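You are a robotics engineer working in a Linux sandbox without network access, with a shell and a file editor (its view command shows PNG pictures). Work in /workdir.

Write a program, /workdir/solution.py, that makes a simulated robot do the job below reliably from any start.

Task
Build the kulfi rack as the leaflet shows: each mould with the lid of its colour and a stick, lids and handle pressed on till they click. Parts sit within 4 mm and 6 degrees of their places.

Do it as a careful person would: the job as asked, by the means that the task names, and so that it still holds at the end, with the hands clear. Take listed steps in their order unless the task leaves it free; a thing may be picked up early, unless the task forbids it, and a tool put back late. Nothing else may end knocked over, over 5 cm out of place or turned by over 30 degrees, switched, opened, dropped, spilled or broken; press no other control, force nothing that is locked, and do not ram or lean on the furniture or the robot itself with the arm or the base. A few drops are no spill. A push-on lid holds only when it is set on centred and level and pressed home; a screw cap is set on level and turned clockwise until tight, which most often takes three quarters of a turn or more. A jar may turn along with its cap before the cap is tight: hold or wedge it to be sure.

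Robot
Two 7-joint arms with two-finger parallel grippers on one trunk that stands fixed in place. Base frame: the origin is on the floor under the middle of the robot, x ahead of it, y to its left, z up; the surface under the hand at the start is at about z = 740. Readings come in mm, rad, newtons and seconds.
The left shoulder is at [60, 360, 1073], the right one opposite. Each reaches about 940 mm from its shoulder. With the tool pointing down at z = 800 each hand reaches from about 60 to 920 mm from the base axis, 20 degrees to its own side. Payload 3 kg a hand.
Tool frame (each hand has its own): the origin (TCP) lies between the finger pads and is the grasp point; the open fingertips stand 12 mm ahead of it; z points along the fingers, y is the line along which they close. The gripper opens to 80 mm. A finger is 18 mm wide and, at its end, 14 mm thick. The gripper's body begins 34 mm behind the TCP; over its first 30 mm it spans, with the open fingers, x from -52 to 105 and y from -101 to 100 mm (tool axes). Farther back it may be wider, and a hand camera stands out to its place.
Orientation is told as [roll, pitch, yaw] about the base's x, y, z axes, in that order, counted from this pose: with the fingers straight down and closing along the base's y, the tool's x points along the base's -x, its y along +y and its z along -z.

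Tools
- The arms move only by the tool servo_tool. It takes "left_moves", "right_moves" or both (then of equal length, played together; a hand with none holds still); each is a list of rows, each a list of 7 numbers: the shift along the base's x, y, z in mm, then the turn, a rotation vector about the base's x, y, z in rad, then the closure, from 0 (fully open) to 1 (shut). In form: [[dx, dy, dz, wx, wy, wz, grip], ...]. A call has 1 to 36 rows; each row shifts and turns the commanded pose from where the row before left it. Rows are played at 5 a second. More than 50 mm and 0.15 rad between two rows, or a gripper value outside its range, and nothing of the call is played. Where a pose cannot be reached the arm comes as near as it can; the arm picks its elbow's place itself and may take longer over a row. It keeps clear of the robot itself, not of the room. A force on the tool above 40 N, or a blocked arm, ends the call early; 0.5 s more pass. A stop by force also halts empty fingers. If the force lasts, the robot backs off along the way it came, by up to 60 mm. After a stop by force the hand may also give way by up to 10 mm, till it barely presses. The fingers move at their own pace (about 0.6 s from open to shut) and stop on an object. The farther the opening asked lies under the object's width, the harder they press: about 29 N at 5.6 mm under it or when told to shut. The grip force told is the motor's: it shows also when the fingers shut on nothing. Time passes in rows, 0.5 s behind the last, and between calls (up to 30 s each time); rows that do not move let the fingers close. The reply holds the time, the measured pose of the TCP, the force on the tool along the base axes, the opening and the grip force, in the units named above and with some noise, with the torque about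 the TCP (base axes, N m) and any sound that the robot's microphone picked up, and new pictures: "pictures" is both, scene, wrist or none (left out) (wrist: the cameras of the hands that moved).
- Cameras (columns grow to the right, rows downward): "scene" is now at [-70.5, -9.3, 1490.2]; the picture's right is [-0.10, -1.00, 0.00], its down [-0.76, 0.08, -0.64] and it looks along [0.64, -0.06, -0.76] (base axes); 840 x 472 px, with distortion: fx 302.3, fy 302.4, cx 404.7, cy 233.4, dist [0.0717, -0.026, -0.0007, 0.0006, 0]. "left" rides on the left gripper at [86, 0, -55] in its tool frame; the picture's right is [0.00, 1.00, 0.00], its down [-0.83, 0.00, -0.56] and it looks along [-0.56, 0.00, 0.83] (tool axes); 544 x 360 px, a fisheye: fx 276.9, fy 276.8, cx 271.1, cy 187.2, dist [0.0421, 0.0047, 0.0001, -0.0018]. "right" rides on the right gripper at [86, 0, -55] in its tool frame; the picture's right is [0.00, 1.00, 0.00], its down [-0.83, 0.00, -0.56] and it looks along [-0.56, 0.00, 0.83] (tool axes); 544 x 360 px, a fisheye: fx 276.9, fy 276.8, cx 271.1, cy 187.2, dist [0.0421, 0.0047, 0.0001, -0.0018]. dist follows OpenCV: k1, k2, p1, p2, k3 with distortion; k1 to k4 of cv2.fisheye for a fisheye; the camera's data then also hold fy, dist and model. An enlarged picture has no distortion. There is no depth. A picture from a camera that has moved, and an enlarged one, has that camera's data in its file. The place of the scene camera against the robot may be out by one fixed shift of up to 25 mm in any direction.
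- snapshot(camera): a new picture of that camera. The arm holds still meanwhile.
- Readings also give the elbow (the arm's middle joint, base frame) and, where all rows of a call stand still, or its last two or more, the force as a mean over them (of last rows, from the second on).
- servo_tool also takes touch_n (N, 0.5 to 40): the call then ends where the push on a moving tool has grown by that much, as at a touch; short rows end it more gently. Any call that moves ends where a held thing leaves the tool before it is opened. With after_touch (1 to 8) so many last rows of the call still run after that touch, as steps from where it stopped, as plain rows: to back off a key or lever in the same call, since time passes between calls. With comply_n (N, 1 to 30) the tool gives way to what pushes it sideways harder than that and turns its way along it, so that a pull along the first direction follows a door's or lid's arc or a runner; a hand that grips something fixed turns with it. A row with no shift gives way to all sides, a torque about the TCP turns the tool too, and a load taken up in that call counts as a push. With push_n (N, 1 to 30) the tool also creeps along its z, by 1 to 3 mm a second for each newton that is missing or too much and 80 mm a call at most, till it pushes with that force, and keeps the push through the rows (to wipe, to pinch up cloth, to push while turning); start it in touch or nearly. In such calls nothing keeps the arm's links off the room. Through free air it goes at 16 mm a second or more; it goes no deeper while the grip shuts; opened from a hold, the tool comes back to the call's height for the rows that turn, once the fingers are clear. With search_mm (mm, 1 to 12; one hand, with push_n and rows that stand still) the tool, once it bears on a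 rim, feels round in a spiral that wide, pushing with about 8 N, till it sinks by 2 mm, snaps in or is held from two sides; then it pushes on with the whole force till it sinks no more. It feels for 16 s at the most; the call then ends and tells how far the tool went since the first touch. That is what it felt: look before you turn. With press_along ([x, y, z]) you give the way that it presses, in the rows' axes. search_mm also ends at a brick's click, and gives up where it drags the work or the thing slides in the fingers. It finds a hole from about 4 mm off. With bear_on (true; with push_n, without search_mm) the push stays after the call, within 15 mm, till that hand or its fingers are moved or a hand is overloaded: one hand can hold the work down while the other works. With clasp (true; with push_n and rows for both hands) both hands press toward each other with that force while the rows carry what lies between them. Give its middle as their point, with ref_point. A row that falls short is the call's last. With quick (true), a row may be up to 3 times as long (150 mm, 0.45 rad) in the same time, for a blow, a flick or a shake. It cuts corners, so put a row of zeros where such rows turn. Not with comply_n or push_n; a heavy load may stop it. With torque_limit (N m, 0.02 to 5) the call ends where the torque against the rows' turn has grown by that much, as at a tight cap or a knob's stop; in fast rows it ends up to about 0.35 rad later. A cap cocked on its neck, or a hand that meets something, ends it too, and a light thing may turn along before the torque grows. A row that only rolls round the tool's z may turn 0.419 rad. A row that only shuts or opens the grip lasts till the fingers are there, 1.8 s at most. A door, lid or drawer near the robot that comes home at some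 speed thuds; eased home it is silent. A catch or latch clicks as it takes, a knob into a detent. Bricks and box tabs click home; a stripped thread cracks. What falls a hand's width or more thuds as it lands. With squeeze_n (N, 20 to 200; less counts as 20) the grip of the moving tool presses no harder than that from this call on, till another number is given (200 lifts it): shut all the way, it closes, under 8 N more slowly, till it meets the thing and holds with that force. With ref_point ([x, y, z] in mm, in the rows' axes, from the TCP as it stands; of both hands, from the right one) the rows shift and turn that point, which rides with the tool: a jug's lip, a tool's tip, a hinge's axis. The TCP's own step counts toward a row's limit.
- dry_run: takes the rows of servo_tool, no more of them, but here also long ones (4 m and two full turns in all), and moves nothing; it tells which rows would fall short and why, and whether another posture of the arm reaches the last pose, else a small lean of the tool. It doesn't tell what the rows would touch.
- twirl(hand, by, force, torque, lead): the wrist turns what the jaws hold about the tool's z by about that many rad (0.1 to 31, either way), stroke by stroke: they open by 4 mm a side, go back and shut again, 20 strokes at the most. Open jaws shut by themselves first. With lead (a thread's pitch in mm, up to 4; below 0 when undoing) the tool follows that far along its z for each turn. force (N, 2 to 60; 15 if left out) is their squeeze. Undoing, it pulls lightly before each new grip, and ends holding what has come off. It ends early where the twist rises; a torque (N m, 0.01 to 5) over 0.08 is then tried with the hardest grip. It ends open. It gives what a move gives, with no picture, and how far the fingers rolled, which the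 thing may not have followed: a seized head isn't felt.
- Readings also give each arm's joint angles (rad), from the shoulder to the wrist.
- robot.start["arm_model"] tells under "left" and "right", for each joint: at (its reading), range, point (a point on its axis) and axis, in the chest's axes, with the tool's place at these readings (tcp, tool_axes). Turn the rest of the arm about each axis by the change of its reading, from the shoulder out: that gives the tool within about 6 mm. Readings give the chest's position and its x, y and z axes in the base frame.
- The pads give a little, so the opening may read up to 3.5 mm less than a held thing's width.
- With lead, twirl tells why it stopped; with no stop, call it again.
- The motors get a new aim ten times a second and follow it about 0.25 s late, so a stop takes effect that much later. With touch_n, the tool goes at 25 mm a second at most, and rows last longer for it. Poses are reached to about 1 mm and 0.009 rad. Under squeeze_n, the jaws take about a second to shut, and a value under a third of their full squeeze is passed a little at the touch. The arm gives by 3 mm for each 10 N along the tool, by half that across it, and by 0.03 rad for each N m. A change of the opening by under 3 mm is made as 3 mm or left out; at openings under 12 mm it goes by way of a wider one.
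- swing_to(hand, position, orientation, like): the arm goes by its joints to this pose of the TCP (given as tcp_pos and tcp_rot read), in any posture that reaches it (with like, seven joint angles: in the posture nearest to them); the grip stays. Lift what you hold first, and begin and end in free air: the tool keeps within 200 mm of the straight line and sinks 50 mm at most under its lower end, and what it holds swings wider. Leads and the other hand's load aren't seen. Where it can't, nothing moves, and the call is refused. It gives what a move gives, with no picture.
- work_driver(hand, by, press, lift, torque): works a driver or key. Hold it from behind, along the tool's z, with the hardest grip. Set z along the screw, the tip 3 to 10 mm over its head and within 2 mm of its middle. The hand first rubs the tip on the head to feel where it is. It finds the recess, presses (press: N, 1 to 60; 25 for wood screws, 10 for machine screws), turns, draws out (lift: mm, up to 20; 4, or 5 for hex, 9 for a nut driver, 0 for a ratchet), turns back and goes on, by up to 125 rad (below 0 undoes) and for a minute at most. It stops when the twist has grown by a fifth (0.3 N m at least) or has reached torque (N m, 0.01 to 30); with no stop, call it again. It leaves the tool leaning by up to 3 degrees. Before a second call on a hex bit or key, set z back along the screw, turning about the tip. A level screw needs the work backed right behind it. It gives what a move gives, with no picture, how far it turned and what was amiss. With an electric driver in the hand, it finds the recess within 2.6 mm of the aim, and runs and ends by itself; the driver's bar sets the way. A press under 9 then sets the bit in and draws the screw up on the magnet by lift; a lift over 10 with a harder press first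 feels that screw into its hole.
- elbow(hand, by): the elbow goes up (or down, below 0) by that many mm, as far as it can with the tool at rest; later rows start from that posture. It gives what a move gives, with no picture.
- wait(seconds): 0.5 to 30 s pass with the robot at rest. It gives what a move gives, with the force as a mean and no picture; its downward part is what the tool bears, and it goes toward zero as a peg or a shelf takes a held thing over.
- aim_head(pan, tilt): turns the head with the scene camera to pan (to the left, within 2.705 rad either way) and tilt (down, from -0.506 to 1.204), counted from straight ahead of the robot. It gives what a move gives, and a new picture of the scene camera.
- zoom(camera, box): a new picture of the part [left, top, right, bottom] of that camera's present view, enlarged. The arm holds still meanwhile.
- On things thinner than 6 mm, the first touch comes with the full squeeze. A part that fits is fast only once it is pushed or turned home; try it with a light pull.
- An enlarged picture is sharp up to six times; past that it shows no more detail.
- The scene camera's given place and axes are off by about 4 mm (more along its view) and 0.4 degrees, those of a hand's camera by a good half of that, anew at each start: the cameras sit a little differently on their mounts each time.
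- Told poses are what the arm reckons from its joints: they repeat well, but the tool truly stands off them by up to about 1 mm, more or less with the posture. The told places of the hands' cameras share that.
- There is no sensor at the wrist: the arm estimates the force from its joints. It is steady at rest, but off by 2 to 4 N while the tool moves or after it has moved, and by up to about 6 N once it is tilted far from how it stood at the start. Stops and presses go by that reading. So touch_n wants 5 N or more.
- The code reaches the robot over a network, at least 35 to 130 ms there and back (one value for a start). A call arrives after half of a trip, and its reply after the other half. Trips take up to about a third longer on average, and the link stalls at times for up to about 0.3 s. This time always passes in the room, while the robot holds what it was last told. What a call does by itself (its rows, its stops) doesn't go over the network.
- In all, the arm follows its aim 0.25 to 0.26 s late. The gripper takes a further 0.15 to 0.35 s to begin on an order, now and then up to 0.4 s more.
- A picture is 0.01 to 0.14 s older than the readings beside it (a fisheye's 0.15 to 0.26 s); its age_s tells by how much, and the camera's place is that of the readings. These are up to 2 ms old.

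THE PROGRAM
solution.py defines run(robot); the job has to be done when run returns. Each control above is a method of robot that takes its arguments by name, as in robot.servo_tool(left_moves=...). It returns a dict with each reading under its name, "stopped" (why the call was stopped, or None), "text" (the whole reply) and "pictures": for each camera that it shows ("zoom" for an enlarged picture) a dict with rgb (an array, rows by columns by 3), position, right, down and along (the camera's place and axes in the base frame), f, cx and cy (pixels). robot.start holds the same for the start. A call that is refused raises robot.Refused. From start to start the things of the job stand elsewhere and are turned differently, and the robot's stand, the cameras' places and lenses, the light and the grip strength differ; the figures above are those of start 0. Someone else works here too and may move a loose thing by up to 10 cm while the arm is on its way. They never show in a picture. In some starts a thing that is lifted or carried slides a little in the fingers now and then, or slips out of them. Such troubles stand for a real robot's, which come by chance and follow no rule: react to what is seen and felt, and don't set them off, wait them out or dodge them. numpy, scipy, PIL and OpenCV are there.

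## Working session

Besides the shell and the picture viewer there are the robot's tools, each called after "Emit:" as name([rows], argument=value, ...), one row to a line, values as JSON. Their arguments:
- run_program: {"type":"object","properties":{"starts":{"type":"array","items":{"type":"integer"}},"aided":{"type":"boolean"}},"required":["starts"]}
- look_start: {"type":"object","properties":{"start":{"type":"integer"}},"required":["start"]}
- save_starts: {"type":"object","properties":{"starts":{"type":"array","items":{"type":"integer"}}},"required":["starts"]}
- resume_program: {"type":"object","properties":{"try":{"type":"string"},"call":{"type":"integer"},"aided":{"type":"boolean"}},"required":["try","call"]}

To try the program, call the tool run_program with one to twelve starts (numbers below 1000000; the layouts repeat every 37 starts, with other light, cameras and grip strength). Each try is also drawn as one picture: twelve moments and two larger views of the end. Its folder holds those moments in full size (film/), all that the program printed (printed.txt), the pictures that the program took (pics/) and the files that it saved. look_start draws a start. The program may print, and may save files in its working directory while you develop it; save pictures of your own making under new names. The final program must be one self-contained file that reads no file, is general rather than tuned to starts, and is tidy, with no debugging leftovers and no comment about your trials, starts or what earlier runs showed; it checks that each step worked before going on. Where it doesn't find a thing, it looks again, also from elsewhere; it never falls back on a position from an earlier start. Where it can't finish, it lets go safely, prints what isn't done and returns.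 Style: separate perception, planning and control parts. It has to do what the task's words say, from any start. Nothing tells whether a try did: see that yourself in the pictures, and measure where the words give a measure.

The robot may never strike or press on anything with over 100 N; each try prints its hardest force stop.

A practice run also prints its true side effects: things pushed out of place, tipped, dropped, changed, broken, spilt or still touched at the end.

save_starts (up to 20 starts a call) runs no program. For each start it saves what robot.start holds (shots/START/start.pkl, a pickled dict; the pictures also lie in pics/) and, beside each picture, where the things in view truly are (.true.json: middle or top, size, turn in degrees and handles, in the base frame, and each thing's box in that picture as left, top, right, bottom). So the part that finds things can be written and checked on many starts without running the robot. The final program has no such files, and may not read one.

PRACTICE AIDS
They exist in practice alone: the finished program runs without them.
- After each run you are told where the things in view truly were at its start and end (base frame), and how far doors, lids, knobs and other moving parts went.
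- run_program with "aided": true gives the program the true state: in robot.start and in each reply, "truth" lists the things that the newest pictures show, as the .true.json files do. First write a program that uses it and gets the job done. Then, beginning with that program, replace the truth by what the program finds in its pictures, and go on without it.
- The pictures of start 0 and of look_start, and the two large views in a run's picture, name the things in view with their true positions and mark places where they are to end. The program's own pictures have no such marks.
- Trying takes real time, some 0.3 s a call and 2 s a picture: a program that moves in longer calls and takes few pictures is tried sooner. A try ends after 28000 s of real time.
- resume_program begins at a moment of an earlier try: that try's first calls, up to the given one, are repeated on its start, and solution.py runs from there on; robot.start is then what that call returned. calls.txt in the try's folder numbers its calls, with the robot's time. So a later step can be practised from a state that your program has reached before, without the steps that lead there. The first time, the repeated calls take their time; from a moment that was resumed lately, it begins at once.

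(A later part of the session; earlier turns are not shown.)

View /tmp/m.png

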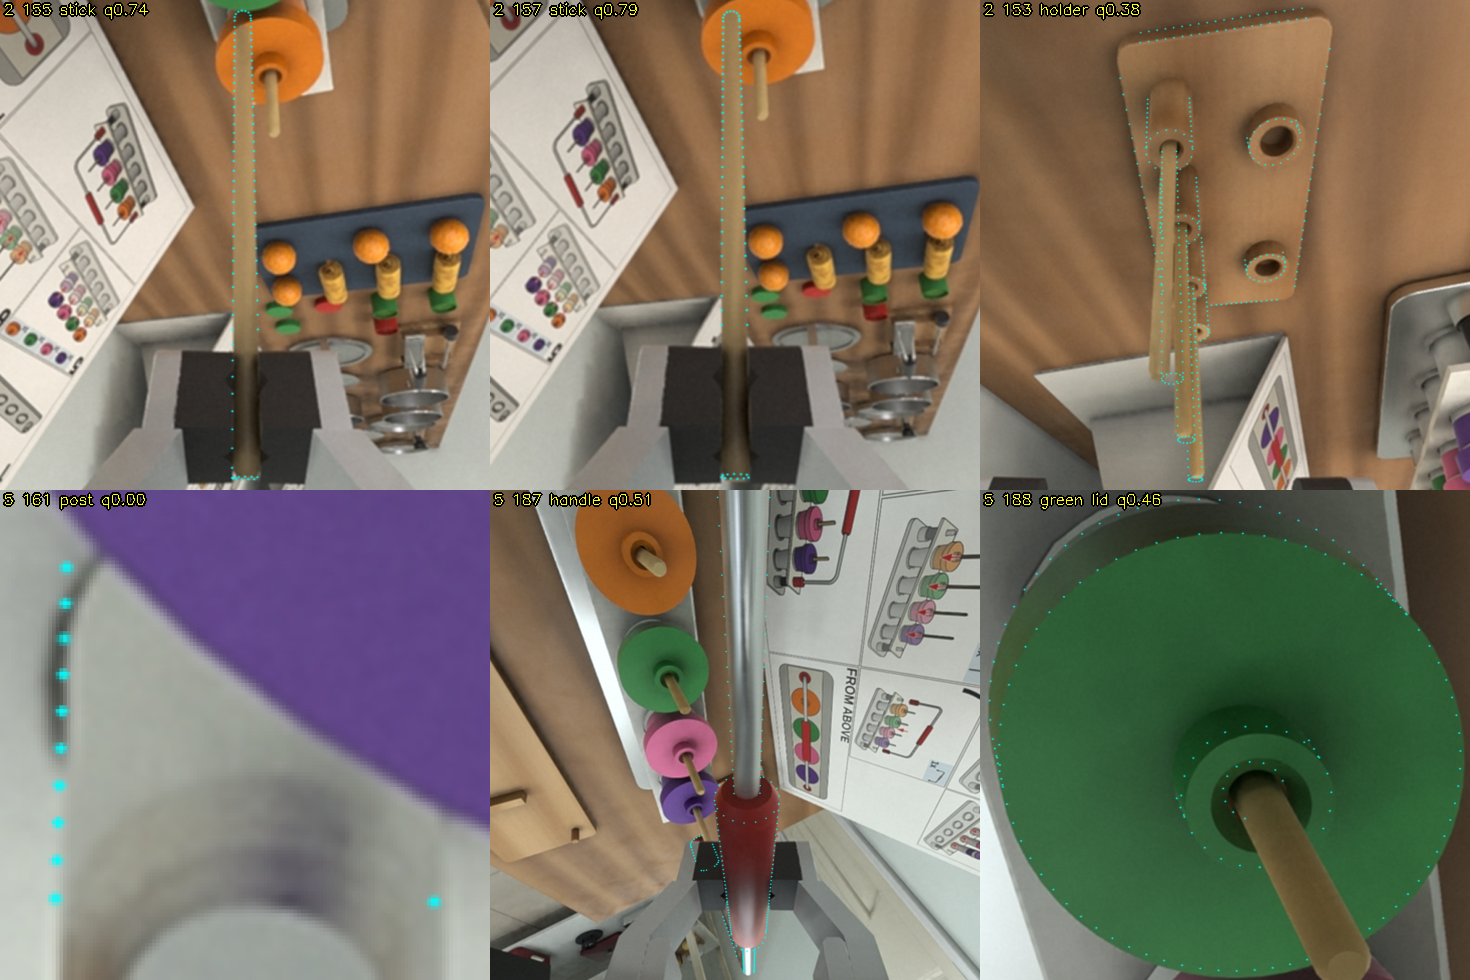

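```bash
cd /workdir; ls; wc -l src/*.py dev/debug.py; cat build.sh; cat src/a_geometry.py
```

```text
__pycache__
build.sh
dev
mont.py
pics
runs
shots
solution.py
src
start0
tab.py
   397 src/a_geometry.py
   282 src/b_fit.py
   260 src/c_find.py
   425 src/d_plan.py
   280 src/e_control.py
   260 src/f_watch.py
   312 src/g_job.py
    60 dev/debug.py
  2276 total
#!/bin/bash
# ./build.sh [debug [extra files]]
cd /workdir; cat src/*.py > solution.py
if [ "$1" = debug ]; then cat dev/debug.py "${@:2}" >> solution.py; fi
python3 -m py_compile solution.py && wc -l solution.py
"""Builds the kulfi rack: posts, deck, moulds, lids, sticks and handle, in the leaflet's order.

The file has five parts: geometry (shapes of the parts and of the hand), perception (finding and
measuring parts in pictures), planning (choosing arm, grip and way), control (moving the arms)
and the job itself. Lengths are in mm and angles in rad; poses are 4 x 4 matrices.
"""
import contextlib
import copy
import heapq
import itertools
from collections import Counter
from dataclasses import dataclass, replace

import cv2
import numpy as np
from scipy import ndimage
from scipy.optimize import least_squares
from scipy.spatial import ConvexHull, cKDTree
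from scipy.spatial.transform import Rotation

# ======================================================================================
# Geometry
# ======================================================================================

TABLE = 740.0
UP = np.array([0.0, 0.0, 1.0])
DEG = np.pi / 180


def make_pose(position=(0, 0, 0), turn=(0, 0, 0)):
    """The pose with this position and this rotation vector."""
    pose = np.eye(4)
    pose[:3, :3] = Rotation.from_rotvec(turn).as_matrix()
    pose[:3, 3] = position
    return pose


def upright(x, y, z, yaw=0.0):
    return make_pose((x, y, z), (0, 0, yaw))


def shifted(pose, shift):
    return make_pose(shift) @ pose


def raised(pose, height):
    return shifted(pose, height * UP)


def facing_away(pose):
    """The pose of a symmetric long part in which its y points away from the robot."""
    return pose if pose[:2, 1] @ pose[:2, 3] > 0 else pose @ upright(0, 0, 0, np.pi)


def carry(pose, points):
    """Points given in the frame of a pose, as seen from outside."""
    return np.asarray(points, float) @ pose[:3, :3].T + pose[:3, 3]


def inside_frame(pose, points):
    """Points given from outside, as seen in the frame of a pose."""
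    return (np.asarray(points, float) - pose[:3, 3]) @ pose[:3, :3]


def yaw_of(pose):
    return np.arctan2(pose[1, 0], pose[0, 0])


def lean_of(pose):
    return np.arccos(np.clip(pose[2, 2], -1, 1))


def wrap(angle):
    return (angle + np.pi) % (2 * np.pi) - np.pi


def unit(vectors):
    return vectors / (np.linalg.norm(vectors, axis=-1, keepdims=True) + 1e-9)


def dot(first, second):
    return (first * second).sum(-1)


def spread(xs, ys, zs):
    return np.array(list(itertools.product(xs, ys, zs)), float)


def circle(radius, z, spacing, centre=(0, 0)):
    """Points and tangents round a level circle."""
    a = np.linspace(0, 2 * np.pi, max(14, int(2 * np.pi * radius / spacing)), endpoint=False)
    points = np.c_[centre[0] + radius * np.cos(a), centre[1] + radius * np.sin(a), a * 0 + z]
    return points, np.c_[-np.sin(a), np.cos(a), a * 0]


def segment(start, end, spacing):
    """Points and tangents along a straight line, without its ends."""
    start, along = np.asarray(start, float), np.subtract(end, start)
    count = max(2, int(np.linalg.norm(along) / spacing))
    steps = (np.arange(count)[:, None] + 0.5) / count
    return start + steps * along, np.tile(unit(along), (count, 1))


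class Lathe:
    """A solid of revolution. Wall and bore are lists of (z, radius); rims show as edges."""

    def __init__(self, wall, rims=(), bore=None, at=(0, 0, 0), turn=(0, 0, 0), outline=True):
        self.wall, self.rims, self.outline = np.array(wall, float), rims, outline
        self.bore = None if bore is None else np.array(bore, float)
        self.pose = make_pose(at, turn)

    def curves(self, eye, spacing):
        found = [circle(r, z, spacing) for z, r in self.rims]
        bearing, distance = np.arctan2(eye[1], eye[0]), np.hypot(eye[0], eye[1]) + 1e-6
        for (z0, r0), (z1, r1) in zip(self.wall, self.wall[1:]):
            if not self.outline or z1 - z0 < 4:
                continue
            cosine = (r0 + (r1 - r0) * (eye[2] - z0) / (z1 - z0)) / distance
            if abs(cosine) < 0.95:
                for a in bearing + np.array([-1, 1]) * np.arccos(cosine):
                    c, s = np.cos(a), np.sin(a)
                    found.append(segment((r0 * c, r0 * s, z0), (r1 * c, r1 * s, z1), spacing))
        return found

    def contains(self, points):
        radius, z = np.hypot(points[..., 0], points[..., 1]), points[..., 2]
        within = (z > self.wall[0, 0] + 0.1) & (z < self.wall[-1, 0] - 0.1)
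        within &= radius < np.interp(z, *self.wall.T) - 0.1
        if self.bore is not None:
            within &= radius > np.interp(z, *self.bore.T) + 0.1
        return within

    def balls(self):
        low, high = self.wall[0, 0], self.wall[-1, 0]
        levels = np.linspace(low + 1, high - 1, int((high - low) / 9) + 2)
        found = []
        for z, r in zip(levels, np.interp(levels, *self.wall.T)):
            if r < 5:
                found.append([[0, 0, z, r]])
            else:
                ring = circle(r - 1, z, 9)[0][::1 if r > 10 else 2]
                found.append(np.c_[ring, np.ones(len(ring))])
        return np.vstack(found)


class Plate:
    """A flat box from z = 0 up. Holes are (x, radius) along its middle line."""

    def __init__(self, size, corner=0, holes=(), at=(0, 0, 0), turn=(0, 0, 0), underside=True):
        self.half, self.top = np.array(size[:2]) / 2, size[2]
        self.levels = (0, self.top) if underside else (self.top,)
        self.corner, self.holes, self.pose = corner, holes, make_pose(at, turn)

    def curves(self, eye, spacing):
        (a, b), c = self.half, self.corner
        found = []
        for z in self.levels:
            found += [circle(r, z, spacing, (x, 0)) for x, r in self.holes]
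            for s in (-1, 1):
                found.append(segment((c - a, s * b, z), (a - c, s * b, z), 2 * spacing))
                found.append(segment((s * a, c - b, z), (s * a, b - c, z), spacing))
        return found

    def contains(self, points):
        x, y, z = np.moveaxis(points, -1, 0)
        within = (abs(x) < self.half[0] - 0.1) & (abs(y) < self.half[1] - 0.1)
        within &= (z > 0.1) & (z < self.top - 0.1)
        for centre, radius in self.holes:
            within &= np.hypot(x - centre, y) > radius + 0.1
        return within

    def balls(self):
        spacing = np.clip(self.half[1] / 8, 9, 30)
        x, y = np.meshgrid(*[np.linspace(-h, h, int(2 * h / spacing) + 2) for h in self.half])
        top = np.c_[x.ravel(), y.ravel(), np.full(x.size, self.top - 0.5)]
        return np.c_[top, np.full(x.size, 0.5)][self.contains(top * (0.99, 0.99, 1))]


class Shape:
    """A part made of solids. Its edges are sampled at the given spacing."""

    def __init__(self, solids, spacing):
        self.solids, self.spacing = solids, spacing
        clouds = [(solid.pose, solid.balls()) for solid in solids]
        self.balls = np.vstack([np.c_[carry(pose, b[:, :3]), b[:, 3]] for pose, b in clouds])
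        self.middle = (self.balls[:, :3].min(0) + self.balls[:, :3].max(0)) / 2
        self.radius = np.linalg.norm(self.balls[:, :3] - self.middle, axis=1).max() + 5
        self.round = len(solids) == 1 and isinstance(solids[0], Lathe)

    def edges(self, eye):
        """Points and tangents of the edges as seen from the eye, hidden ones included."""
        points, tangents = [], []
        for solid in self.solids:
            for along, tangent in solid.curves(inside_frame(solid.pose, eye), self.spacing):
                points.append(carry(solid.pose, along))
                tangents.append(tangent @ solid.pose[:3, :3].T)
        return np.vstack(points), np.vstack(tangents)

    def contains(self, points):
        return np.any([s.contains(inside_frame(s.pose, points)) for s in self.solids], axis=0)


PIN_PLACES = (-122.0, 122.0)
MOULD_PLACES = {"orange": -81.0, "green": -27.0, "pink": 27.0, "purple": 81.0}
POST_STANDS = spread((-36, 36), [0], [8])
STICK_STANDS = spread((-54, -18, 18, 54), [40], [8])
DECK_STAND, HANDLE_STAND = (0, 0, 20), (0, 45.5, 9)
BAR_HEIGHT = 103.5
LEAFLET_LEAN = 29 * DEG

BASE = Shape(
    [Plate((276, 84, 10), corner=14)]
    + [Lathe([(10, 11), (26, 11)], [(26, 11), (26, 8), (24.5, 6.5)], at=(x, 0, 0),
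             bore=[(24.5, 6.5), (26, 8)]) for x in PIN_PLACES], 2.5)
POST = Shape([Lathe([(0, 5.5), (0.6, 6), (16, 6), (16.01, 9), (48, 9), (48.01, 4), (64, 4),
                     (68, 1.5)], [(0.3, 5.8), (16, 9), (48, 9)])], 1.5)
DECK = Shape([Plate((272, 54, 3.5), at=(0, 0, 1.5), holes=[(x, 4.7) for x in PIN_PLACES]
                    + [(x, 19.35) for x in MOULD_PLACES.values()])], 3)
MOULD = Shape([Lathe([(0, 14.3), (85, 21)],
                     [(0, 14.3), (56.7, 18.9), (73.2, 20.2), (85, 21), (85, 20.1), (77.5, 19.95)],
                     bore=[(77, -1), (77.1, 20), (85, 20.1)])], 2.5)
LID = Shape([Lathe([(0, 23.5), (12, 23.5), (12.01, 7.5), (19, 7.5)],
                   [(0, 23.5), (12, 23.5), (19, 7.5), (17.1, 3.1)],
                   bore=[(17.1, 3.1), (19, 5)])], 2)
STICK = Shape([Lathe([(0, 2.5), (125, 2.5)], [(0, 2.5), (125, 2.5)])], 3)
HANDLE = Shape(
    [Lathe([(0, 8.8), (22, 8.8), (22.01, 3), (92, 3)], [(0, 8.8), (22, 8.8)], at=(x, 0, 0))
     for x in PIN_PLACES]
    + [Lathe([(-115, 3), (-44.51, 3), (-44.5, 7.6), (44.5, 7.6), (44.51, 3), (115, 3)],
             [(-44.5, 7.6), (44.5, 7.6)], at=(0, 0, BAR_HEIGHT), turn=(0, np.pi / 2, 0))], 2.5)
HOLDER = Shape(
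    [Plate((150, 76, 8), corner=8, at=(0, 19, 0))]
    + [Lathe([(0, 8), (35, 8)], [(35, 8)], at=stand) for stand in STICK_STANDS]
    + [Lathe([(0, 10), (10, 10)], [(10, 10)], at=stand) for stand in POST_STANDS], 3)
TRAY = Shape(
    [Plate((278, 90, 8), corner=6, at=(0, 18, 0))]
    + [Plate((8, 58, 12), at=(x, 1, 8)) for x in (-54, 54)]
    + [Lathe([(8, 4), (21, 4)], [(21, 4)], at=(x, HANDLE_STAND[1], 0)) for x in PIN_PLACES], 3)
LEAFLET = Shape([Plate((420, 300, 8), turn=(np.pi / 2 - LEAFLET_LEAN, 0, 0), underside=False,
                       at=carry(make_pose(turn=(-LEAFLET_LEAN, 0, 0)), (0, 8, 150)))], 8)
LEAFLET_PROP = Shape([Plate((420, 265, 2), at=(0, 165, 131), turn=(-1.43, 0, 0))], 50)
WALL = Shape([Plate((1600, 560, 2), at=(0, 0, 280), turn=(np.pi / 2, 0, 0))], 50)


@dataclass(eq=False)
class Thing:
    """Something on the table, with the pose where it was last seen.

    The carrier is the thing that it sits in. If it is missing, lost_at tells where to look first.
    """
    name: str
    shape: Shape
    pose: np.ndarray
    colour: str = ""
    carrier: "Thing" = None
    lost_at: np.ndarray = None

    @property
    def middle(self):
        return carry(self.pose, self.shape.middle)

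    @property
    def points(self):
        return carry(self.pose, self.shape.balls[:, :3])

    @property
    def lost(self):
        return self.lost_at is not None or (self.carrier is not None and self.carrier.lost)

    @property
    def is_loose(self):
        """Whether it stands by itself and belongs to what may be moved."""
        return self.carrier is None and self.shape not in (TRAY, LEAFLET, LEAFLET_PROP, WALL)

    def miss(self):
        """Takes note that it is not where it was; what it sits in may have been moved."""
        for thing in filter(None, (self, self.carrier)):
            thing.lost_at = thing.middle

    def is_at(self, pose):
        """Whether this pose is its own, as nearly as a picture tells."""
        off = carry(pose, self.shape.middle) - self.middle
        axes = abs(dot(pose[:3, :3].T, self.pose[:3, :3].T))[[2] if self.shape.round else [0, 2]]
        return np.hypot(*off[:2]) < 7.5 and abs(off[2]) < 4.5 and axes.min() > np.cos(6 * DEG)

    def balls(self):
        return np.c_[self.points, self.shape.balls[:, 3]]

    def contains(self, points):
        near = np.linalg.norm(points - self.middle, axis=-1) < self.shape.radius
        near[near] = self.shape.contains(inside_frame(self.pose, points[near]))
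        return near


class World:
    """The things on the table, and the part of the table that belongs to the job."""

    def __init__(self):
        self.things = []
        self.borders = None

    def add(self, *fields, **more):
        self.things.append(Thing(*fields, **more))
        return self.things[-1]

    def all_of(self, shape, colour=""):
        return [thing for thing in self.things if thing.shape is shape and thing.colour == colour]

    def others(self, *left_out):
        return [thing for thing in self.things if thing not in left_out]

    def riders(self, carrier):
        return [thing for thing in self.things if thing.carrier is carrier]

    def blockers(self, *left_out):
        """The things that may hide something from a camera."""
        return [thing for thing in self.others(*left_out)
                if not thing.lost and thing.shape not in (WALL, LEAFLET_PROP)]

    def loose_near(self, places, *left_out):
        return [thing for thing in self.others(*left_out) if thing.is_loose
                and np.linalg.norm((thing.middle - places)[:, :2], axis=1).min() < 110]

    def assembly(self, carrier):
        """A thing and all that sits in it, as one thing."""
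        if not self.riders(carrier):
            return carrier
        solids = list(carrier.shape.solids)
        for rider in self.riders(carrier):
            for solid in map(copy.copy, rider.shape.solids if rider.lost_at is None else ()):
                solid.pose = np.linalg.inv(carrier.pose) @ rider.pose @ solid.pose
                solids.append(solid)
        return replace(carrier, shape=Shape(solids, carrier.shape.spacing))

    def move(self, thing, pose):
        """Takes note of where a thing was seen; what sits in it goes along."""
        for rider in self.riders(thing):
            rider.pose = pose @ np.linalg.inv(thing.pose) @ rider.pose
        thing.pose, thing.lost_at = pose, None

    def shift(self, by):
        for thing in self.things:
            thing.pose = shifted(thing.pose, by)
        self.borders[:, 2] -= self.borders[:, :2] @ by[:2]

    def mark_out(self):
        """Takes the ground that the job's things stand on as the place where it may work."""
        points = np.vstack([thing.points for thing in self.blockers()])
        self.borders = ConvexHull(points[points[:, 2] < TABLE + 30, :2]).equations

    def overhang(self, points):
        """How far each point lies outside that place."""
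        return (points[..., :2] @ self.borders[:, :2].T + self.borders[:, 2]).max(-1)

    def grid(self, centre, spacing):
        """Points all over that place and round it, the nearest to the centre first."""
        steps = spacing * np.arange(-5, 6)
        points = spread(steps, steps, [0]) + centre
        points = points[self.overhang(points) < 0.7 * spacing]
        return points[np.argsort(np.linalg.norm(points - centre, axis=1))]


# The hand as boxes in the tool frame, each given by two corners.
HAND_BODY = np.array([
    [(-22, -102, -104), (22, 102, -35)], [(-32, -50, -104), (32, 50, -60)],
    [(-53, -18, -86), (-20, 18, -44)], [(20, -18, -90), (111, 18, -46)],
    [(-30, -88, -145), (30, 88, -104)], [(-48, -48, -290), (48, 48, -104)]], float)


def finger_boxes(gap):
    inner = gap / 2
    one = np.array([[(-9, inner, -8), (9, inner + 15, 12)],
                    [(-10, inner + 1, -36), (10, inner + 26, -8)]])
    other = one.copy()
    other[:, :, 1] = -one[:, ::-1, 1]
    return np.vstack([one, other])


def box_distance(boxes, points):
    """Distance of each point from the nearest box; below zero inside."""
    over = abs(points[..., None, :] - boxes.mean(1)) - (boxes[:, 1] - boxes[:, 0]) / 2
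    return (np.linalg.norm(np.maximum(over, 0), axis=-1) + np.minimum(over.max(-1), 0)).min(-1)


@dataclass
class Fingers:
    """The fingers of a hand, as something that hides parts from a camera."""
    pose: np.ndarray
    gap: float

    def contains(self, points):
        near = np.linalg.norm(points - self.pose[:3, 3], axis=-1) < 80
        local = inside_frame(self.pose, points[near])
        near[near] = box_distance(finger_boxes(self.gap), local) < 0
        return near
```

```bash
cd /workdir; cat src/b_fit.py
```

```text
# ======================================================================================
# Perception: measuring a part by its edges
# ======================================================================================

# Colours as (middle and half width of the hue in degrees), saturation range, value range.
PAINTS = {
    "orange": ((30, 16), (0.64, 2), (0.3, 2)), "green": ((103, 52), (0.26, 2), (0.18, 2)),
    "pink": ((347, 24), (0.17, 0.66), (0.35, 2)), "purple": ((285, 36), (0.2, 2), (0.15, 2)),
    "red": ((2, 13), (0.58, 2), (0.25, 2)), "pale": ((0, 999), (-1, 0.27), (0.36, 2)),
    "black": ((0, 999), (-1, 2), (-1, 0.25)), "straw": ((38, 22), (0.25, 0.75), (0.25, 2))}
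DIRECTIONS = 12
RAY_STEPS = np.r_[np.geomspace(0.4, 20, 20), np.arange(24, 330, 4.0)]


class View:
    """A picture, the camera that took it and the fingers before that camera.

    The correction mends the told pose of the camera.
    """

    def __init__(self, picture, correction=np.eye(4), fingers=()):
        self.picture, self.fingers = picture, fingers
        self.rgb = np.asarray(picture["rgb"], np.float32)
        self.told = make_pose(picture["position"])
        axes = np.array([picture[axis] for axis in ("right", "down", "along")]).T
        self.told[:3, :3] = Rotation.from_matrix(axes).as_matrix()
        self.pose = self.told @ correction
        self._evidence, self._smooth, self._paint = {}, {}, {}

    @property
    def eye(self):
        return self.pose[:3, 3]

    def project(self, points):
        picture, model = self.picture, self.picture.get("model")
        x, y, z = np.moveaxis(inside_frame(self.pose, points), -1, 0)
        z = np.maximum(z, 1.0)
        x, y = x / z, y / z
        if model == "fisheye":
            radius = np.hypot(x, y) + 1e-9
            angle = np.arctan(radius)
            gain = angle * np.polyval([*picture["dist"][::-1], 1], angle ** 2) / radius
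            x, y = x * gain, y * gain
        elif model is not None:
            k1, k2, p1, p2, k3 = picture["dist"]
            r2 = np.minimum(x * x + y * y, 3.0)
            gain = 1 + k1 * r2 + k2 * r2 ** 2 + k3 * r2 ** 3
            x, y = (x * gain + 2 * p1 * x * y + p2 * (r2 + 2 * x * x),
                    y * gain + p1 * (r2 + 2 * y * y) + 2 * p2 * x * y)
        return np.stack([picture["f"] * x + picture["cx"] - 0.5,
                         picture.get("fy", picture["f"]) * y + picture["cy"] - 0.5], -1)

    def shows(self, pixels, border=3):
        height, width = self.rgb.shape[:2]
        return ((pixels >= border) & (pixels < (width - border, height - border))).all(-1)

    def scale(self, points):
        """Pixels per mm at these points."""
        return self.picture["f"] / np.linalg.norm(points - self.eye, axis=-1)

    def smooth(self, sigma):
        if sigma not in self._smooth:
            self._smooth[sigma] = cv2.GaussianBlur(self.rgb, (0, 0), sigma)
        return self._smooth[sigma]

    def paint(self, name):
        """A map, from 0 to 1, of how well each pixel has the named colour."""
        if name not in self._paint:
            hsv = cv2.cvtColor(self.smooth(0.8) / 255, cv2.COLOR_RGB2HSV)
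            hue, saturation, value = cv2.split(hsv)
            (middle, width), *bands = PAINTS[name]
            share = np.clip((width - abs((hue - middle + 180) % 360 - 180)) / 8 + 0.5, 0, 1)
            for channel, (low, high) in zip((saturation, value), bands):
                share *= np.clip(np.minimum(channel - low, high - channel) / 0.1 + 0.5, 0, 1)
            if name == "straw":
                share *= self.thin_lines()
            self._paint[name] = share
        return self._paint[name]

    def thin_lines(self):
        """A map, from 0 to 1, of the thin things that are brighter than what lies round them."""
        green = self.smooth(0.8)[..., 1]
        size = 2 * int(5 * self.picture["f"] / (self.eye[2] - TABLE)) + 3
        ground = cv2.morphologyEx(green, cv2.MORPH_OPEN, np.ones((size, size), np.uint8))
        return np.clip(((green + 1) / (ground + 1) - 1.04) / 0.12, 0, 1)

    def evidence(self, shrink):
        """For each direction a map, from 0 to 1, of how clearly an edge faces that way."""
        if shrink not in self._evidence:
            small = cv2.resize(self.rgb, None, fx=1 / shrink, fy=1 / shrink,
                               interpolation=cv2.INTER_AREA)
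            gy, gx = np.gradient(cv2.GaussianBlur(small, (0, 0), 0.8), axis=(0, 1))
            xx, xy, yy = (gx * gx).sum(-1), (gx * gy).sum(-1), (gy * gy).sum(-1)
            maps = []
            for a in np.arange(DIRECTIONS) * np.pi / DIRECTIONS:
                c, s = float(np.cos(a)), float(np.sin(a))
                across = np.maximum(c * c * xx + 2 * c * s * xy + s * s * yy, 0)
                maps.append(across / (across + 6 * (xx + yy - across) + 60))
            self._evidence[shrink] = np.array(maps)
        return self._evidence[shrink]


def visible_edges(view, thing, others):
    """Those edge points of a thing that the view shows, with their normals in the picture."""
    points, tangents = thing.shape.edges(inside_frame(thing.pose, view.eye))
    world = carry(thing.pose, points)
    pixels = view.project(world)
    along = unit(view.project(carry(thing.pose, points + 0.2 * tangents)) - pixels)
    steps = RAY_STEPS[RAY_STEPS < np.linalg.norm(thing.middle - view.eye)]
    rays = world[:, None] + steps[:, None] * unit(view.eye - world)[:, None]
    seen = view.shows(pixels)
    for blocker in [thing, *others, *view.fingers]:
        seen[seen] = ~blocker.contains(rays[seen]).any(1)
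    return points[seen], along[seen] @ np.array([[0, 1.0], [-1, 0]])


@dataclass
class Matches:
    """Edge points of a shape, and where a view shows an edge next to each of them."""
    view: View
    points: np.ndarray
    normals: np.ndarray
    pixels: np.ndarray
    weights: np.ndarray
    scale: np.ndarray

    def misses(self, pose):
        """How far, in mm, each point lies beside its edge if the shape has this pose."""
        off = self.view.project(carry(pose, self.points)) - self.pixels
        return (off * self.normals).sum(1) / self.scale


def match_edges(view, pose, points, normals, reach):
    """Looks for the nearest clear edge within reach (mm) across each edge point."""
    world = carry(pose, points)
    pixels, scale = view.project(world), view.scale(world)
    span = max(2.5, reach * np.median(scale))
    offsets = np.linspace(-1.5 * span, 1.5 * span, 2 * int(min(3 * span, 24)) + 1)
    step = offsets[1] - offsets[0]
    image = view.smooth(0.8 if step < 0.9 else 1.5)
    beside = normals[:, ::-1] * (1, -1)
    profiles = 0
    for side in (-1.5, 0, 1.5):
        grid = (pixels + side * beside)[:, None] + offsets[:, None] * normals[:, None]
        profiles += cv2.remap(image, grid.astype(np.float32), None, cv2.INTER_CUBIC,
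                              borderMode=cv2.BORDER_REPLICATE) / 3
    slope = np.linalg.norm(np.gradient(profiles, step, axis=1), axis=2)
    before, here, after = slope[:, :-2], slope[:, 1:-1], slope[:, 2:]
    merit = ((here >= before) & (here > after)) * np.sqrt(here)
    merit *= np.exp(-(offsets[1:-1] / span) ** 2)
    best = np.arange(len(points)), merit.argmax(1)
    bend = np.minimum(before[best] - 2 * here[best] + after[best], -1e-6)
    offset = offsets[1:-1][best[1]] + step * np.clip((before[best] - after[best]) / bend / 2, -1, 1)
    weights = (merit[best] > 0) * here[best] ** 2 / (here[best] ** 2 + 3.5 ** 2)
    return Matches(view, points, normals, pixels + offset[:, None] * normals, weights, scale)


def solve(residuals, sigmas, start, tolerance):
    """The parameters that make the residuals small, outliers aside, and stay near zero."""
    sigmas = np.asarray(sigmas, float)

    def robust(scaled):
        misses, weights = residuals(scaled * sigmas)
        damped = misses / np.sqrt(1 + (misses / tolerance) ** 2)
        return np.r_[weights * damped / 0.7, scaled]

    return least_squares(robust, start / sigmas, method="lm", max_nfev=120).x * sigmas


@dataclass
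class Freedom:
    """How a thing may lie off its assumed pose: shifts along and turns about a frame's axes.

    The whole of each range is searched; each sigma tells how far off it is expected to be.
    """
    frame: np.ndarray
    ranges: tuple
    sigmas: tuple

    def move(self, pose, by):
        return self.frame @ make_pose(by[:3], by[3:]) @ np.linalg.inv(self.frame) @ pose


@dataclass
class Fit:
    """A pose for a thing. The quality is the share of its edges that were found there."""
    pose: np.ndarray
    quality: float = 0.0


def edge_evidence(view, world, normals, step):
    """For each of many placings of the edge points, the evidence for them in a view."""
    shrink = max(1, round(0.7 * step * float(view.scale(world[len(world) // 2, 0]))))
    maps = view.evidence(shrink)
    cells = np.rint((view.project(world) + 0.5) / shrink - 0.5).astype(int)
    cells = np.clip(cells, 0, (maps.shape[2] - 1, maps.shape[1] - 1))
    facing = np.rint(np.arctan2(normals[:, 1], normals[:, 0]) / np.pi * DIRECTIONS).astype(int)
    return maps[facing % DIRECTIONS, cells[..., 1], cells[..., 0]]


def scan(views, thing, freedom, edges, count):
    """Tries the whole range of the freedom coarsely; gives the best few offsets, and the step."""
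    to_frame = np.linalg.inv(freedom.frame) @ thing.pose
    local = carry(to_frame, np.vstack([points for points, _ in edges]))
    ranges = np.array(freedom.ranges, float)
    levers = np.r_[1, 1, 1, [np.linalg.norm(np.cross(a, local), axis=1).mean() for a in np.eye(3)]]
    step = max(0.8, 1 / min(float(view.scale(thing.middle)) for view in views))
    while np.prod(2 * np.ceil(ranges * levers / step) + 1) > 16000:
        step *= 1.15
    counts = np.ceil(ranges * levers / step).astype(int)
    axes = [np.linspace(-r, r, 2 * n + 1) for r, n in zip(ranges, counts)]
    offsets = np.stack(np.meshgrid(*axes, indexing="ij"), -1).reshape(-1, 6)
    turns = Rotation.from_rotvec(offsets[:, 3:]).as_matrix().transpose(0, 2, 1)
    some, evidence = slice(None, None, max(1, len(local) // 130)), []
    for view, (points, normals) in zip(views, edges):
        if len(points):
            moved = carry(to_frame, points[some]) @ turns + offsets[:, None, :3]
            evidence.append(edge_evidence(view, carry(freedom.frame, moved), normals[some], step))
    score = np.hstack(evidence).mean(1) - 0.01 * ((offsets / freedom.sigmas) ** 2).sum(1)
    grid = score.reshape(2 * counts + 1)
    peaks = np.flatnonzero(grid == ndimage.maximum_filter(grid, np.where(counts > 0, 5, 1)))
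    return offsets[peaks[np.argsort(-score[peaks])[:count]]], step


def refine(views, thing, freedom, others, offset, step):
    """Draws a thing onto the edges near it; gives its offset and the quality of the fit."""
    for turn, reach in enumerate((2 * step, 1.4 * step, step, 0.6, 0.5)):
        pose = freedom.move(thing.pose, offset)
        if turn % 2 == 0:
            edges = [visible_edges(view, replace(thing, pose=pose), others) for view in views]
        matches = [match_edges(view, pose, points, normals, reach)
                   for view, (points, normals) in zip(views, edges) if len(points) > 5]
        if not matches:
            return offset, 0.0
        weights = np.concatenate([match.weights for match in matches])
        tolerance = max(0.5 * reach, 0.7 / np.median(matches[0].scale))

        def residuals(by):
            moved = freedom.move(thing.pose, by)
            return np.concatenate([match.misses(moved) for match in matches]), weights

        offset = solve(residuals, freedom.sigmas, offset, tolerance)
    return offset, np.mean(weights * np.exp(-0.5 * (residuals(offset)[0] / tolerance) ** 2))


def measure(views, thing, freedom, others=(), tries=3):
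    """Fits a thing to the views, in which the other things may hide some of it."""
    edges = [visible_edges(view, thing, others) for view in views]
    if max(len(points) for points, _ in edges) < 12:
        return Fit(thing.pose)
    starts, step = scan(views, thing, freedom, edges, tries)
    fits = [refine(views, thing, freedom, others, start, step) for start in starts]
    scores = [quality - 0.01 * np.sum((offset / freedom.sigmas) ** 2) for offset, quality in fits]
    offset, quality = fits[np.argmax(scores)]
    return Fit(freedom.move(thing.pose, offset), quality)


def calibrate(sightings, level):
    """The camera correction that makes all sightings of the deck agree, and the deck's pose.

    Each sighting is a view and the deck's pose as measured in it. The deck lies at that level.
    """
    ends = np.array([(x, 0, 5) for x in PIN_PLACES])
    seen = [inside_frame(view.pose, carry(pose, ends)) for view, pose in sightings]
    first = sightings[0][1]

    def unpack(p):
        return (make_pose(p[:3], p[3:6]),
                upright(first[0, 3] + p[6], first[1, 3] + p[7], level, yaw_of(first) + p[8]))

    def residuals(p):
        correction, pose = unpack(p)
        misses = [carry(view.told @ correction, points) - carry(pose, ends)
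                  for (view, _), points in zip(sightings, seen)]
        return np.ravel(misses), 1.4

    offset = np.zeros(9)
    for tolerance in (20.0, 1.5):
        offset = solve(residuals, (2, 2, 4, 0.004, 0.004, 0.004, 30, 30, 1), offset, tolerance)
    return unpack(offset)
```

```bash
cd /workdir; cat src/c_find.py
```

```text
# ======================================================================================
# Perception: finding a part anywhere in a picture
# ======================================================================================

@dataclass(eq=False)
class Stance:
    """A way for a part to rest, and the colours that it then shows.

    Each probe is (points of the part, colour, whether they should have it); no colour means the
    part's own. The part looks the same again after the given turn about the vertical. With no
    turn it is round, and its points are given with x toward the camera.
    """
    rest: np.ndarray
    probes: list
    turn: float = 0.0

    def at(self, height):
        """The same stance on something of this height."""
        return replace(self, rest=raised(self.rest, height))


def resting(shape, turn=(0, 0, 0)):
    """The pose of a shape that is turned so and rests on the table over the origin."""
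    thing = Thing("", shape, make_pose(turn=turn))
    balls = thing.balls()
    lowest = (balls[:, 2] - balls[:, 3]).min() if any(turn) else 0
    return shifted(thing.pose, (*-thing.middle[:2], TABLE - lowest))


def on_leaflet(xs, heights):
    return np.array([(x, h * np.sin(LEAFLET_LEAN), h * np.cos(LEAFLET_LEAN))
                     for x in xs for h in heights])


def handle_tipped(angle):
    return Stance(resting(HANDLE, (angle * DEG, 0, 0)), [
        (spread((-36, -12, 12, 36), [0], [BAR_HEIGHT]), "red", True),
        (np.vstack([spread(PIN_PLACES, [0], (7, 15)), [(0, 0, BAR_HEIGHT)]]), "red", True),
        (spread((-60, 60), [0], [BAR_HEIGHT]), "red", False)], 2 * np.pi if angle else np.pi)


ON_TABLE = upright(0, 0, TABLE)
ON_SIDE = (0, np.pi / 2, 0)

DECK_FLAT = Stance(ON_TABLE, [
    (spread((-108, 0, 108), (-17, 17), [5]), "pale", True),
    (spread(MOULD_PLACES.values(), (-6, 6), [4]), "pale", False),
    (spread((-130, -54, 54, 130), (-19, 19), [5]), "pale", True),
    (np.vstack([spread((-100, 0, 100), (-38, 38), [3]), spread((-148, 148), (-15, 15), [3])]),
     "pale", False)], np.pi)
BASE_FLAT = Stance(ON_TABLE, [
    (spread((-100, 0, 100), (-30, 30), [10]), "pale", True),
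    (spread((-128, -81, -27, 27, 81, 128), (-28, 0, 28), [10]), "pale", True),
    (spread((-100, -35, 35, 100), (-53, 53), [8]), "pale", False),
    (spread((-150, 150), (-25, 25), [8]), "pale", False)], np.pi)
HOLDER_FULL = Stance(ON_TABLE, [
    *[(stand + spread([0], [0], (22, 29, 36)), "black", True) for stand in POST_STANDS],
    (spread((-58, -12, 0, 12, 58), (-12, 12), [37]), "black", False)], 2 * np.pi)
LEAFLET_STANDING = Stance(ON_TABLE, [
    (on_leaflet((-195, -10, 195), [8]), "pale", True),
    (spread((-190, -120, -40, 40, 120, 190), [-14], [0]), "pale", False),
    (on_leaflet((-200, 200), (25, 60, 100, 150, 220)), "pale", True),
    (np.vstack([on_leaflet((-224, 224), [4]), spread((-224, 224), [-8], [0])]), "pale", False)],
    2 * np.pi)
POST_STANDING = Stance(ON_TABLE, [
    (spread([6], (-4, 4), (22, 30, 38)), "black", True),
    (spread([0], (-17, 17), (22, 38)), "black", False)])
POST_LYING = Stance(resting(POST, ON_SIDE), [
    (spread([-3], (-3, 3), (21, 32, 43)), "black", True),
    (spread([0], (-17, 17), (21, 32, 43)), "black", False)], 2 * np.pi)
MOULD_STANDING = Stance(ON_TABLE, [
    (circle(11, 85, 9)[0], "", True),
    (np.array([(19, 0, 70), (16.5, 9.5, 70), (16.5, -9.5, 70)]), "", True),
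    (spread([16], (-5, 0, 5), (25, 42)), "", False),
    (np.vstack([spread((-8, 4), (-29, 29), [85]), [(-30, 0, 85)]]), "", False)])
MOULD_LYING = Stance(resting(MOULD, (0, np.pi / 2 - np.arctan(6.7 / 85), 0)), [
    (np.vstack([spread([-19], [0], (61, 69)), spread([-15], (-12, 12), (61, 69))]), "", True),
    (np.vstack([spread([-15], (-6, 0, 6), (8, 22, 36, 50)), [(-20, 0, 80)]]), "pale", True),
    (spread([0], (-31, 31), (20, 65)), "", False)], 2 * np.pi)
LID_FLAT = Stance(ON_TABLE, [
    (circle(17, 12, 9)[0], "", True),
    (np.vstack([spread((-8, 8), (-31, 31), [6]), [(31, 0, 0), (-31, 0, 12)]]), "", False)])
LID_OVERTURNED = Stance(resting(LID, (np.pi, 0, 0)), [
    (circle(17, 0, 9)[0], "", True),
    (np.vstack([spread((-8, 8), (-31, 31), [6]), [(33, 0, 12), (-31, 0, 0)]]), "", False)])
LID_ON_EDGE = Stance(resting(LID, ON_SIDE), [
    (np.vstack([spread([-12], (-17, 17), [6]), spread([-22], (-7, 7), [6])]), "", True),
    (np.vstack([spread([0], (-33, 33), [6]), spread([0], [0], (-26, 38))]), "", False)], 2 * np.pi)
STICK_LYING = Stance(resting(STICK, ON_SIDE), [
    (spread([0], [0], (8, 62, 117)), "straw", True),
    (spread([0], [0], np.linspace(5, 120, 12)), "straw", True),
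    (spread([0], [0], (-16, -9, 134, 141)), "straw", False)], np.pi)
HANDLE_STANDING, HANDLE_LYING = handle_tipped(0), handle_tipped(90)

# The stances in which each shape is looked for; the first is the one that it has at the start.
STANCES = {
    BASE: [BASE_FLAT], HOLDER: [HOLDER_FULL], LEAFLET: [LEAFLET_STANDING], TRAY: [],
    DECK: [DECK_FLAT.at(DECK_STAND[2]), DECK_FLAT],
    POST: [POST_STANDING.at(8), POST_LYING],
    MOULD: [MOULD_STANDING, MOULD_LYING],
    LID: [LID_FLAT, LID_OVERTURNED, LID_ON_EDGE],
    STICK: [STICK_LYING],
    HANDLE: [HANDLE_STANDING.at(HANDLE_STAND[2]), HANDLE_STANDING.at(40), HANDLE_LYING,
             HANDLE_LYING.at(14), *[handle_tipped(angle).at(4) for angle in (20, 40, 60, 75)]]}


def span_of(thing):
    """How far a thing reaches out sideways from its middle."""
    return np.linalg.norm((thing.points - thing.middle)[:, :2], axis=1).max()


def colour_score(view, stance, colour, x, y, yaw):
    """For each place and turn, how well the colours there match the stance's probes."""
    score, live = np.ones(len(x)), np.arange(len(x))
    for points, paint, wanted in stance.probes:
        cos, sin = np.cos(yaw[live, None]), np.sin(yaw[live, None])
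        px, py, pz = carry(stance.rest, points).T
        world = np.stack(np.broadcast_arrays(x[live, None] + cos * px - sin * py,
                                             y[live, None] + sin * px + cos * py, pz), -1)
        pixels = np.rint(view.project(world)).astype(int)
        shown = view.shows(pixels, 0)
        pixels[~shown] = 0
        share = view.paint(paint or colour)[pixels[..., 1], pixels[..., 0]]
        score[live] *= np.where(shown, share if wanted else 1 - share, 0.4 * (not wanted)).mean(1)
        live = live[score[live] > 0.15]
    return np.where(score > 0.15, score, 0)


def spot(view, thing, stance, centre, radius):
    """Yields the likeliest poses of a thing near the centre, judged by colour alone."""
    span = span_of(replace(thing, pose=stance.rest))
    step = 3.5 if span < 100 else 6.0
    x, y = np.mgrid[-radius:radius:step, -radius:radius:step].reshape(2, -1)
    x, y = np.array([x, y])[:, np.hypot(x, y) < radius] + np.array(centre)[:2, None]
    if stance.turn:
        yaws = np.arange(0, stance.turn, 1.2 * step / span)
        scores = np.array([colour_score(view, stance, thing.colour, x, y, np.full(len(x), yaw))
                           for yaw in yaws])
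    else:
        yaws = np.arctan2(view.eye[1] - y, view.eye[0] - x)
        scores = colour_score(view, stance, thing.colour, x, y, yaws)[None]
    turns, places = np.nonzero(scores)
    scores = scores[turns, places]
    x, y, yaws = x[places], y[places], yaws[turns if stance.turn else places]
    while scores.any():
        best = scores.argmax()
        yield scores[best], upright(x[best], y[best], 0, yaws[best]) @ stance.rest
        same = np.hypot(x - x[best], y - y[best]) < 20
        scores[same & (abs(wrap(yaws - yaws[best])) < np.pi / 2)] = 0


def resting_freedom(thing, reach, height=0.3):
    """Freedom of a thing that rests on something: it may lie off sideways and be turned."""
    spins = thing.shape.round and abs(thing.pose[2, 2]) > 0.98
    turn = 0 if spins else min(reach / span_of(thing), 0.3)
    return Freedom(make_pose(thing.middle), (reach, reach, height * (height > 2), 0, 0, turn),
                   (2 * reach, 2 * reach, height, 0.002, 0.002, 2 * turn + 1e-3))


def standing_freedom(thing, reach, focus=None):
    """The same for a known thing: a stick may lean, and a long part counts most at the focus."""
    if thing.shape is STICK and abs(thing.pose[2, 2]) > 0.9:
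        return Freedom(make_pose(thing.middle + 52 * UP), (reach, reach, 0, 0.03, 0.03, 0),
                       (2 * reach, 2 * reach, 0.3, 0.03, 0.03, 1e-3))
    if focus is not None and not thing.shape.round:
        return Freedom(make_pose(focus), (reach, reach, 0, 0, 0, 0.02),
                       (2 * reach, 2 * reach, 0.3, 0.002, 0.002, 0.03))
    return resting_freedom(thing, reach)


def seated_freedom(thing):
    """Freedom of a thing that was just set down, and may stand high or lean."""
    freedom = standing_freedom(thing, 4)
    return replace(freedom, ranges=(4, 4, 4, *freedom.ranges[3:]),
                   sigmas=(4, 4, 2, 0.03, 0.03, freedom.sigmas[5]))


def held_freedom(tool, slide):
    """Freedom of a thing between the fingers: it may slide and swivel along the pads."""
    return Freedom(tool, np.array((4, 0, 7, 0, 0.12, 0)) * slide,
                   (1.5 * slide ** 2, 0.8, 1.5 * slide ** 2, 0.01 * slide, 0.05 * slide ** 2, 0.01))


def ray_freedom(thing, view):
    """Freedom of a thing whose distance from the camera is told by its size alone."""
    frame = shifted(view.pose, thing.middle - view.eye)
    return Freedom(frame, (4, 4, 35, 0, 0, 0), (20, 20, 60, 0.007, 0.007, 0.02))


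def loose_freedom(thing, view):
    """Freedom of a thing that one view has shown, and that may lean or lie on something."""
    ray = unit(view.eye - thing.middle)
    across = unit(np.cross(thing.pose[:3, 2 if thing.shape.round else 0], ray))
    frame = make_pose(thing.middle)
    frame[:3, :3] = np.c_[across, np.cross(ray, across), ray]
    dip = min(16 / thing.shape.radius, 0.4)
    return Freedom(frame, (0, 0, 20, dip, 0.25 * (not thing.shape.round), 0),
                   (8, 8, 25, 0.4, 0.05 if thing.shape.round else 0.4, 0.2))


def hidden_share(view, thing, others):
    """How much of a thing's upper side lies behind other things or outside the view."""
    top = thing.points[thing.points[:, 2] >= np.median(thing.points[:, 2]) - 0.1][::3]
    rays = top[:, None] + RAY_STEPS[:, None] * unit(view.eye - top)[:, None]
    hidden = [other.contains(rays).any(1) for other in [*others, *view.fingers]]
    return np.any([~view.shows(view.project(top)), *hidden], axis=0).mean()


def is_taken(thing, others):
    """Whether another thing is known to be at this thing's place."""
    return any(np.linalg.norm(other.middle - thing.middle) < 14 for other in others
               if other.shape is thing.shape or other.colour == thing.colour != "")


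def find(view, thing, stance, centre, radius, others=(), height=0.3):
    """Where the view may show the thing near the centre, the best fit first."""
    fits = []
    for colours, pose in itertools.islice(spot(view, thing, stance, centre, radius), 25):
        there = replace(thing, pose=pose)
        if len(fits) == 6 or any(fit.quality > 0.9 * colours ** 0.5 for fit in fits):
            break
        if hidden_share(view, there, others) < 0.6 and not is_taken(there, others):
            freedom = resting_freedom(there, 10, height)
            fit = measure([view], there, freedom, others, tries=1 + (stance.turn > 0))
            fits.append(Fit(fit.pose, fit.quality * colours ** 0.5))
    return best_of(fits)


def best_of(fits):
    return sorted(fits, key=lambda fit: -fit.quality)


def guess(view, thing, stances, centre, radius, others):
    """Where the view may show a missing thing: near its last pose, or in any stance."""
    fits = [measure([view], thing, standing_freedom(thing, reach), others)
            for reach in (12, 110)[:1 + (not thing.shape.round)]]
    fits = [fit for fit in fits if not is_taken(replace(thing, pose=fit.pose), others)]
    for stance in stances:
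        fits += find(view, thing, stance, centre, radius, others)
    return best_of(fits)


def confirm(views, thing, others):
    """Fits a guess from the first view to all views: as it was if that holds, else freely."""
    rested = measure(views, thing, resting_freedom(thing, 4), others, tries=1)
    loose = measure(views, thing, loose_freedom(thing, views[0]), others)
    return loose if loose.quality > rested.quality + 0.06 else rested


def wall_distance(view, leaflet):
    """How far behind the leaflet's foot the pale wall stands, judged by the table's back edge."""
    depths = np.arange(190, 300, 5)
    points = carry(leaflet, spread((270, 290, 310), depths, [0]))
    pixels = np.rint(view.project(points)).astype(int)
    shown = view.shows(pixels, 0)
    pixels[~shown] = 0
    pale = np.where(shown, view.paint("pale")[pixels[:, 1], pixels[:, 0]], 1).reshape(3, -1)
    return depths[np.argmax(pale.mean(0) > 0.5)] + 18
```

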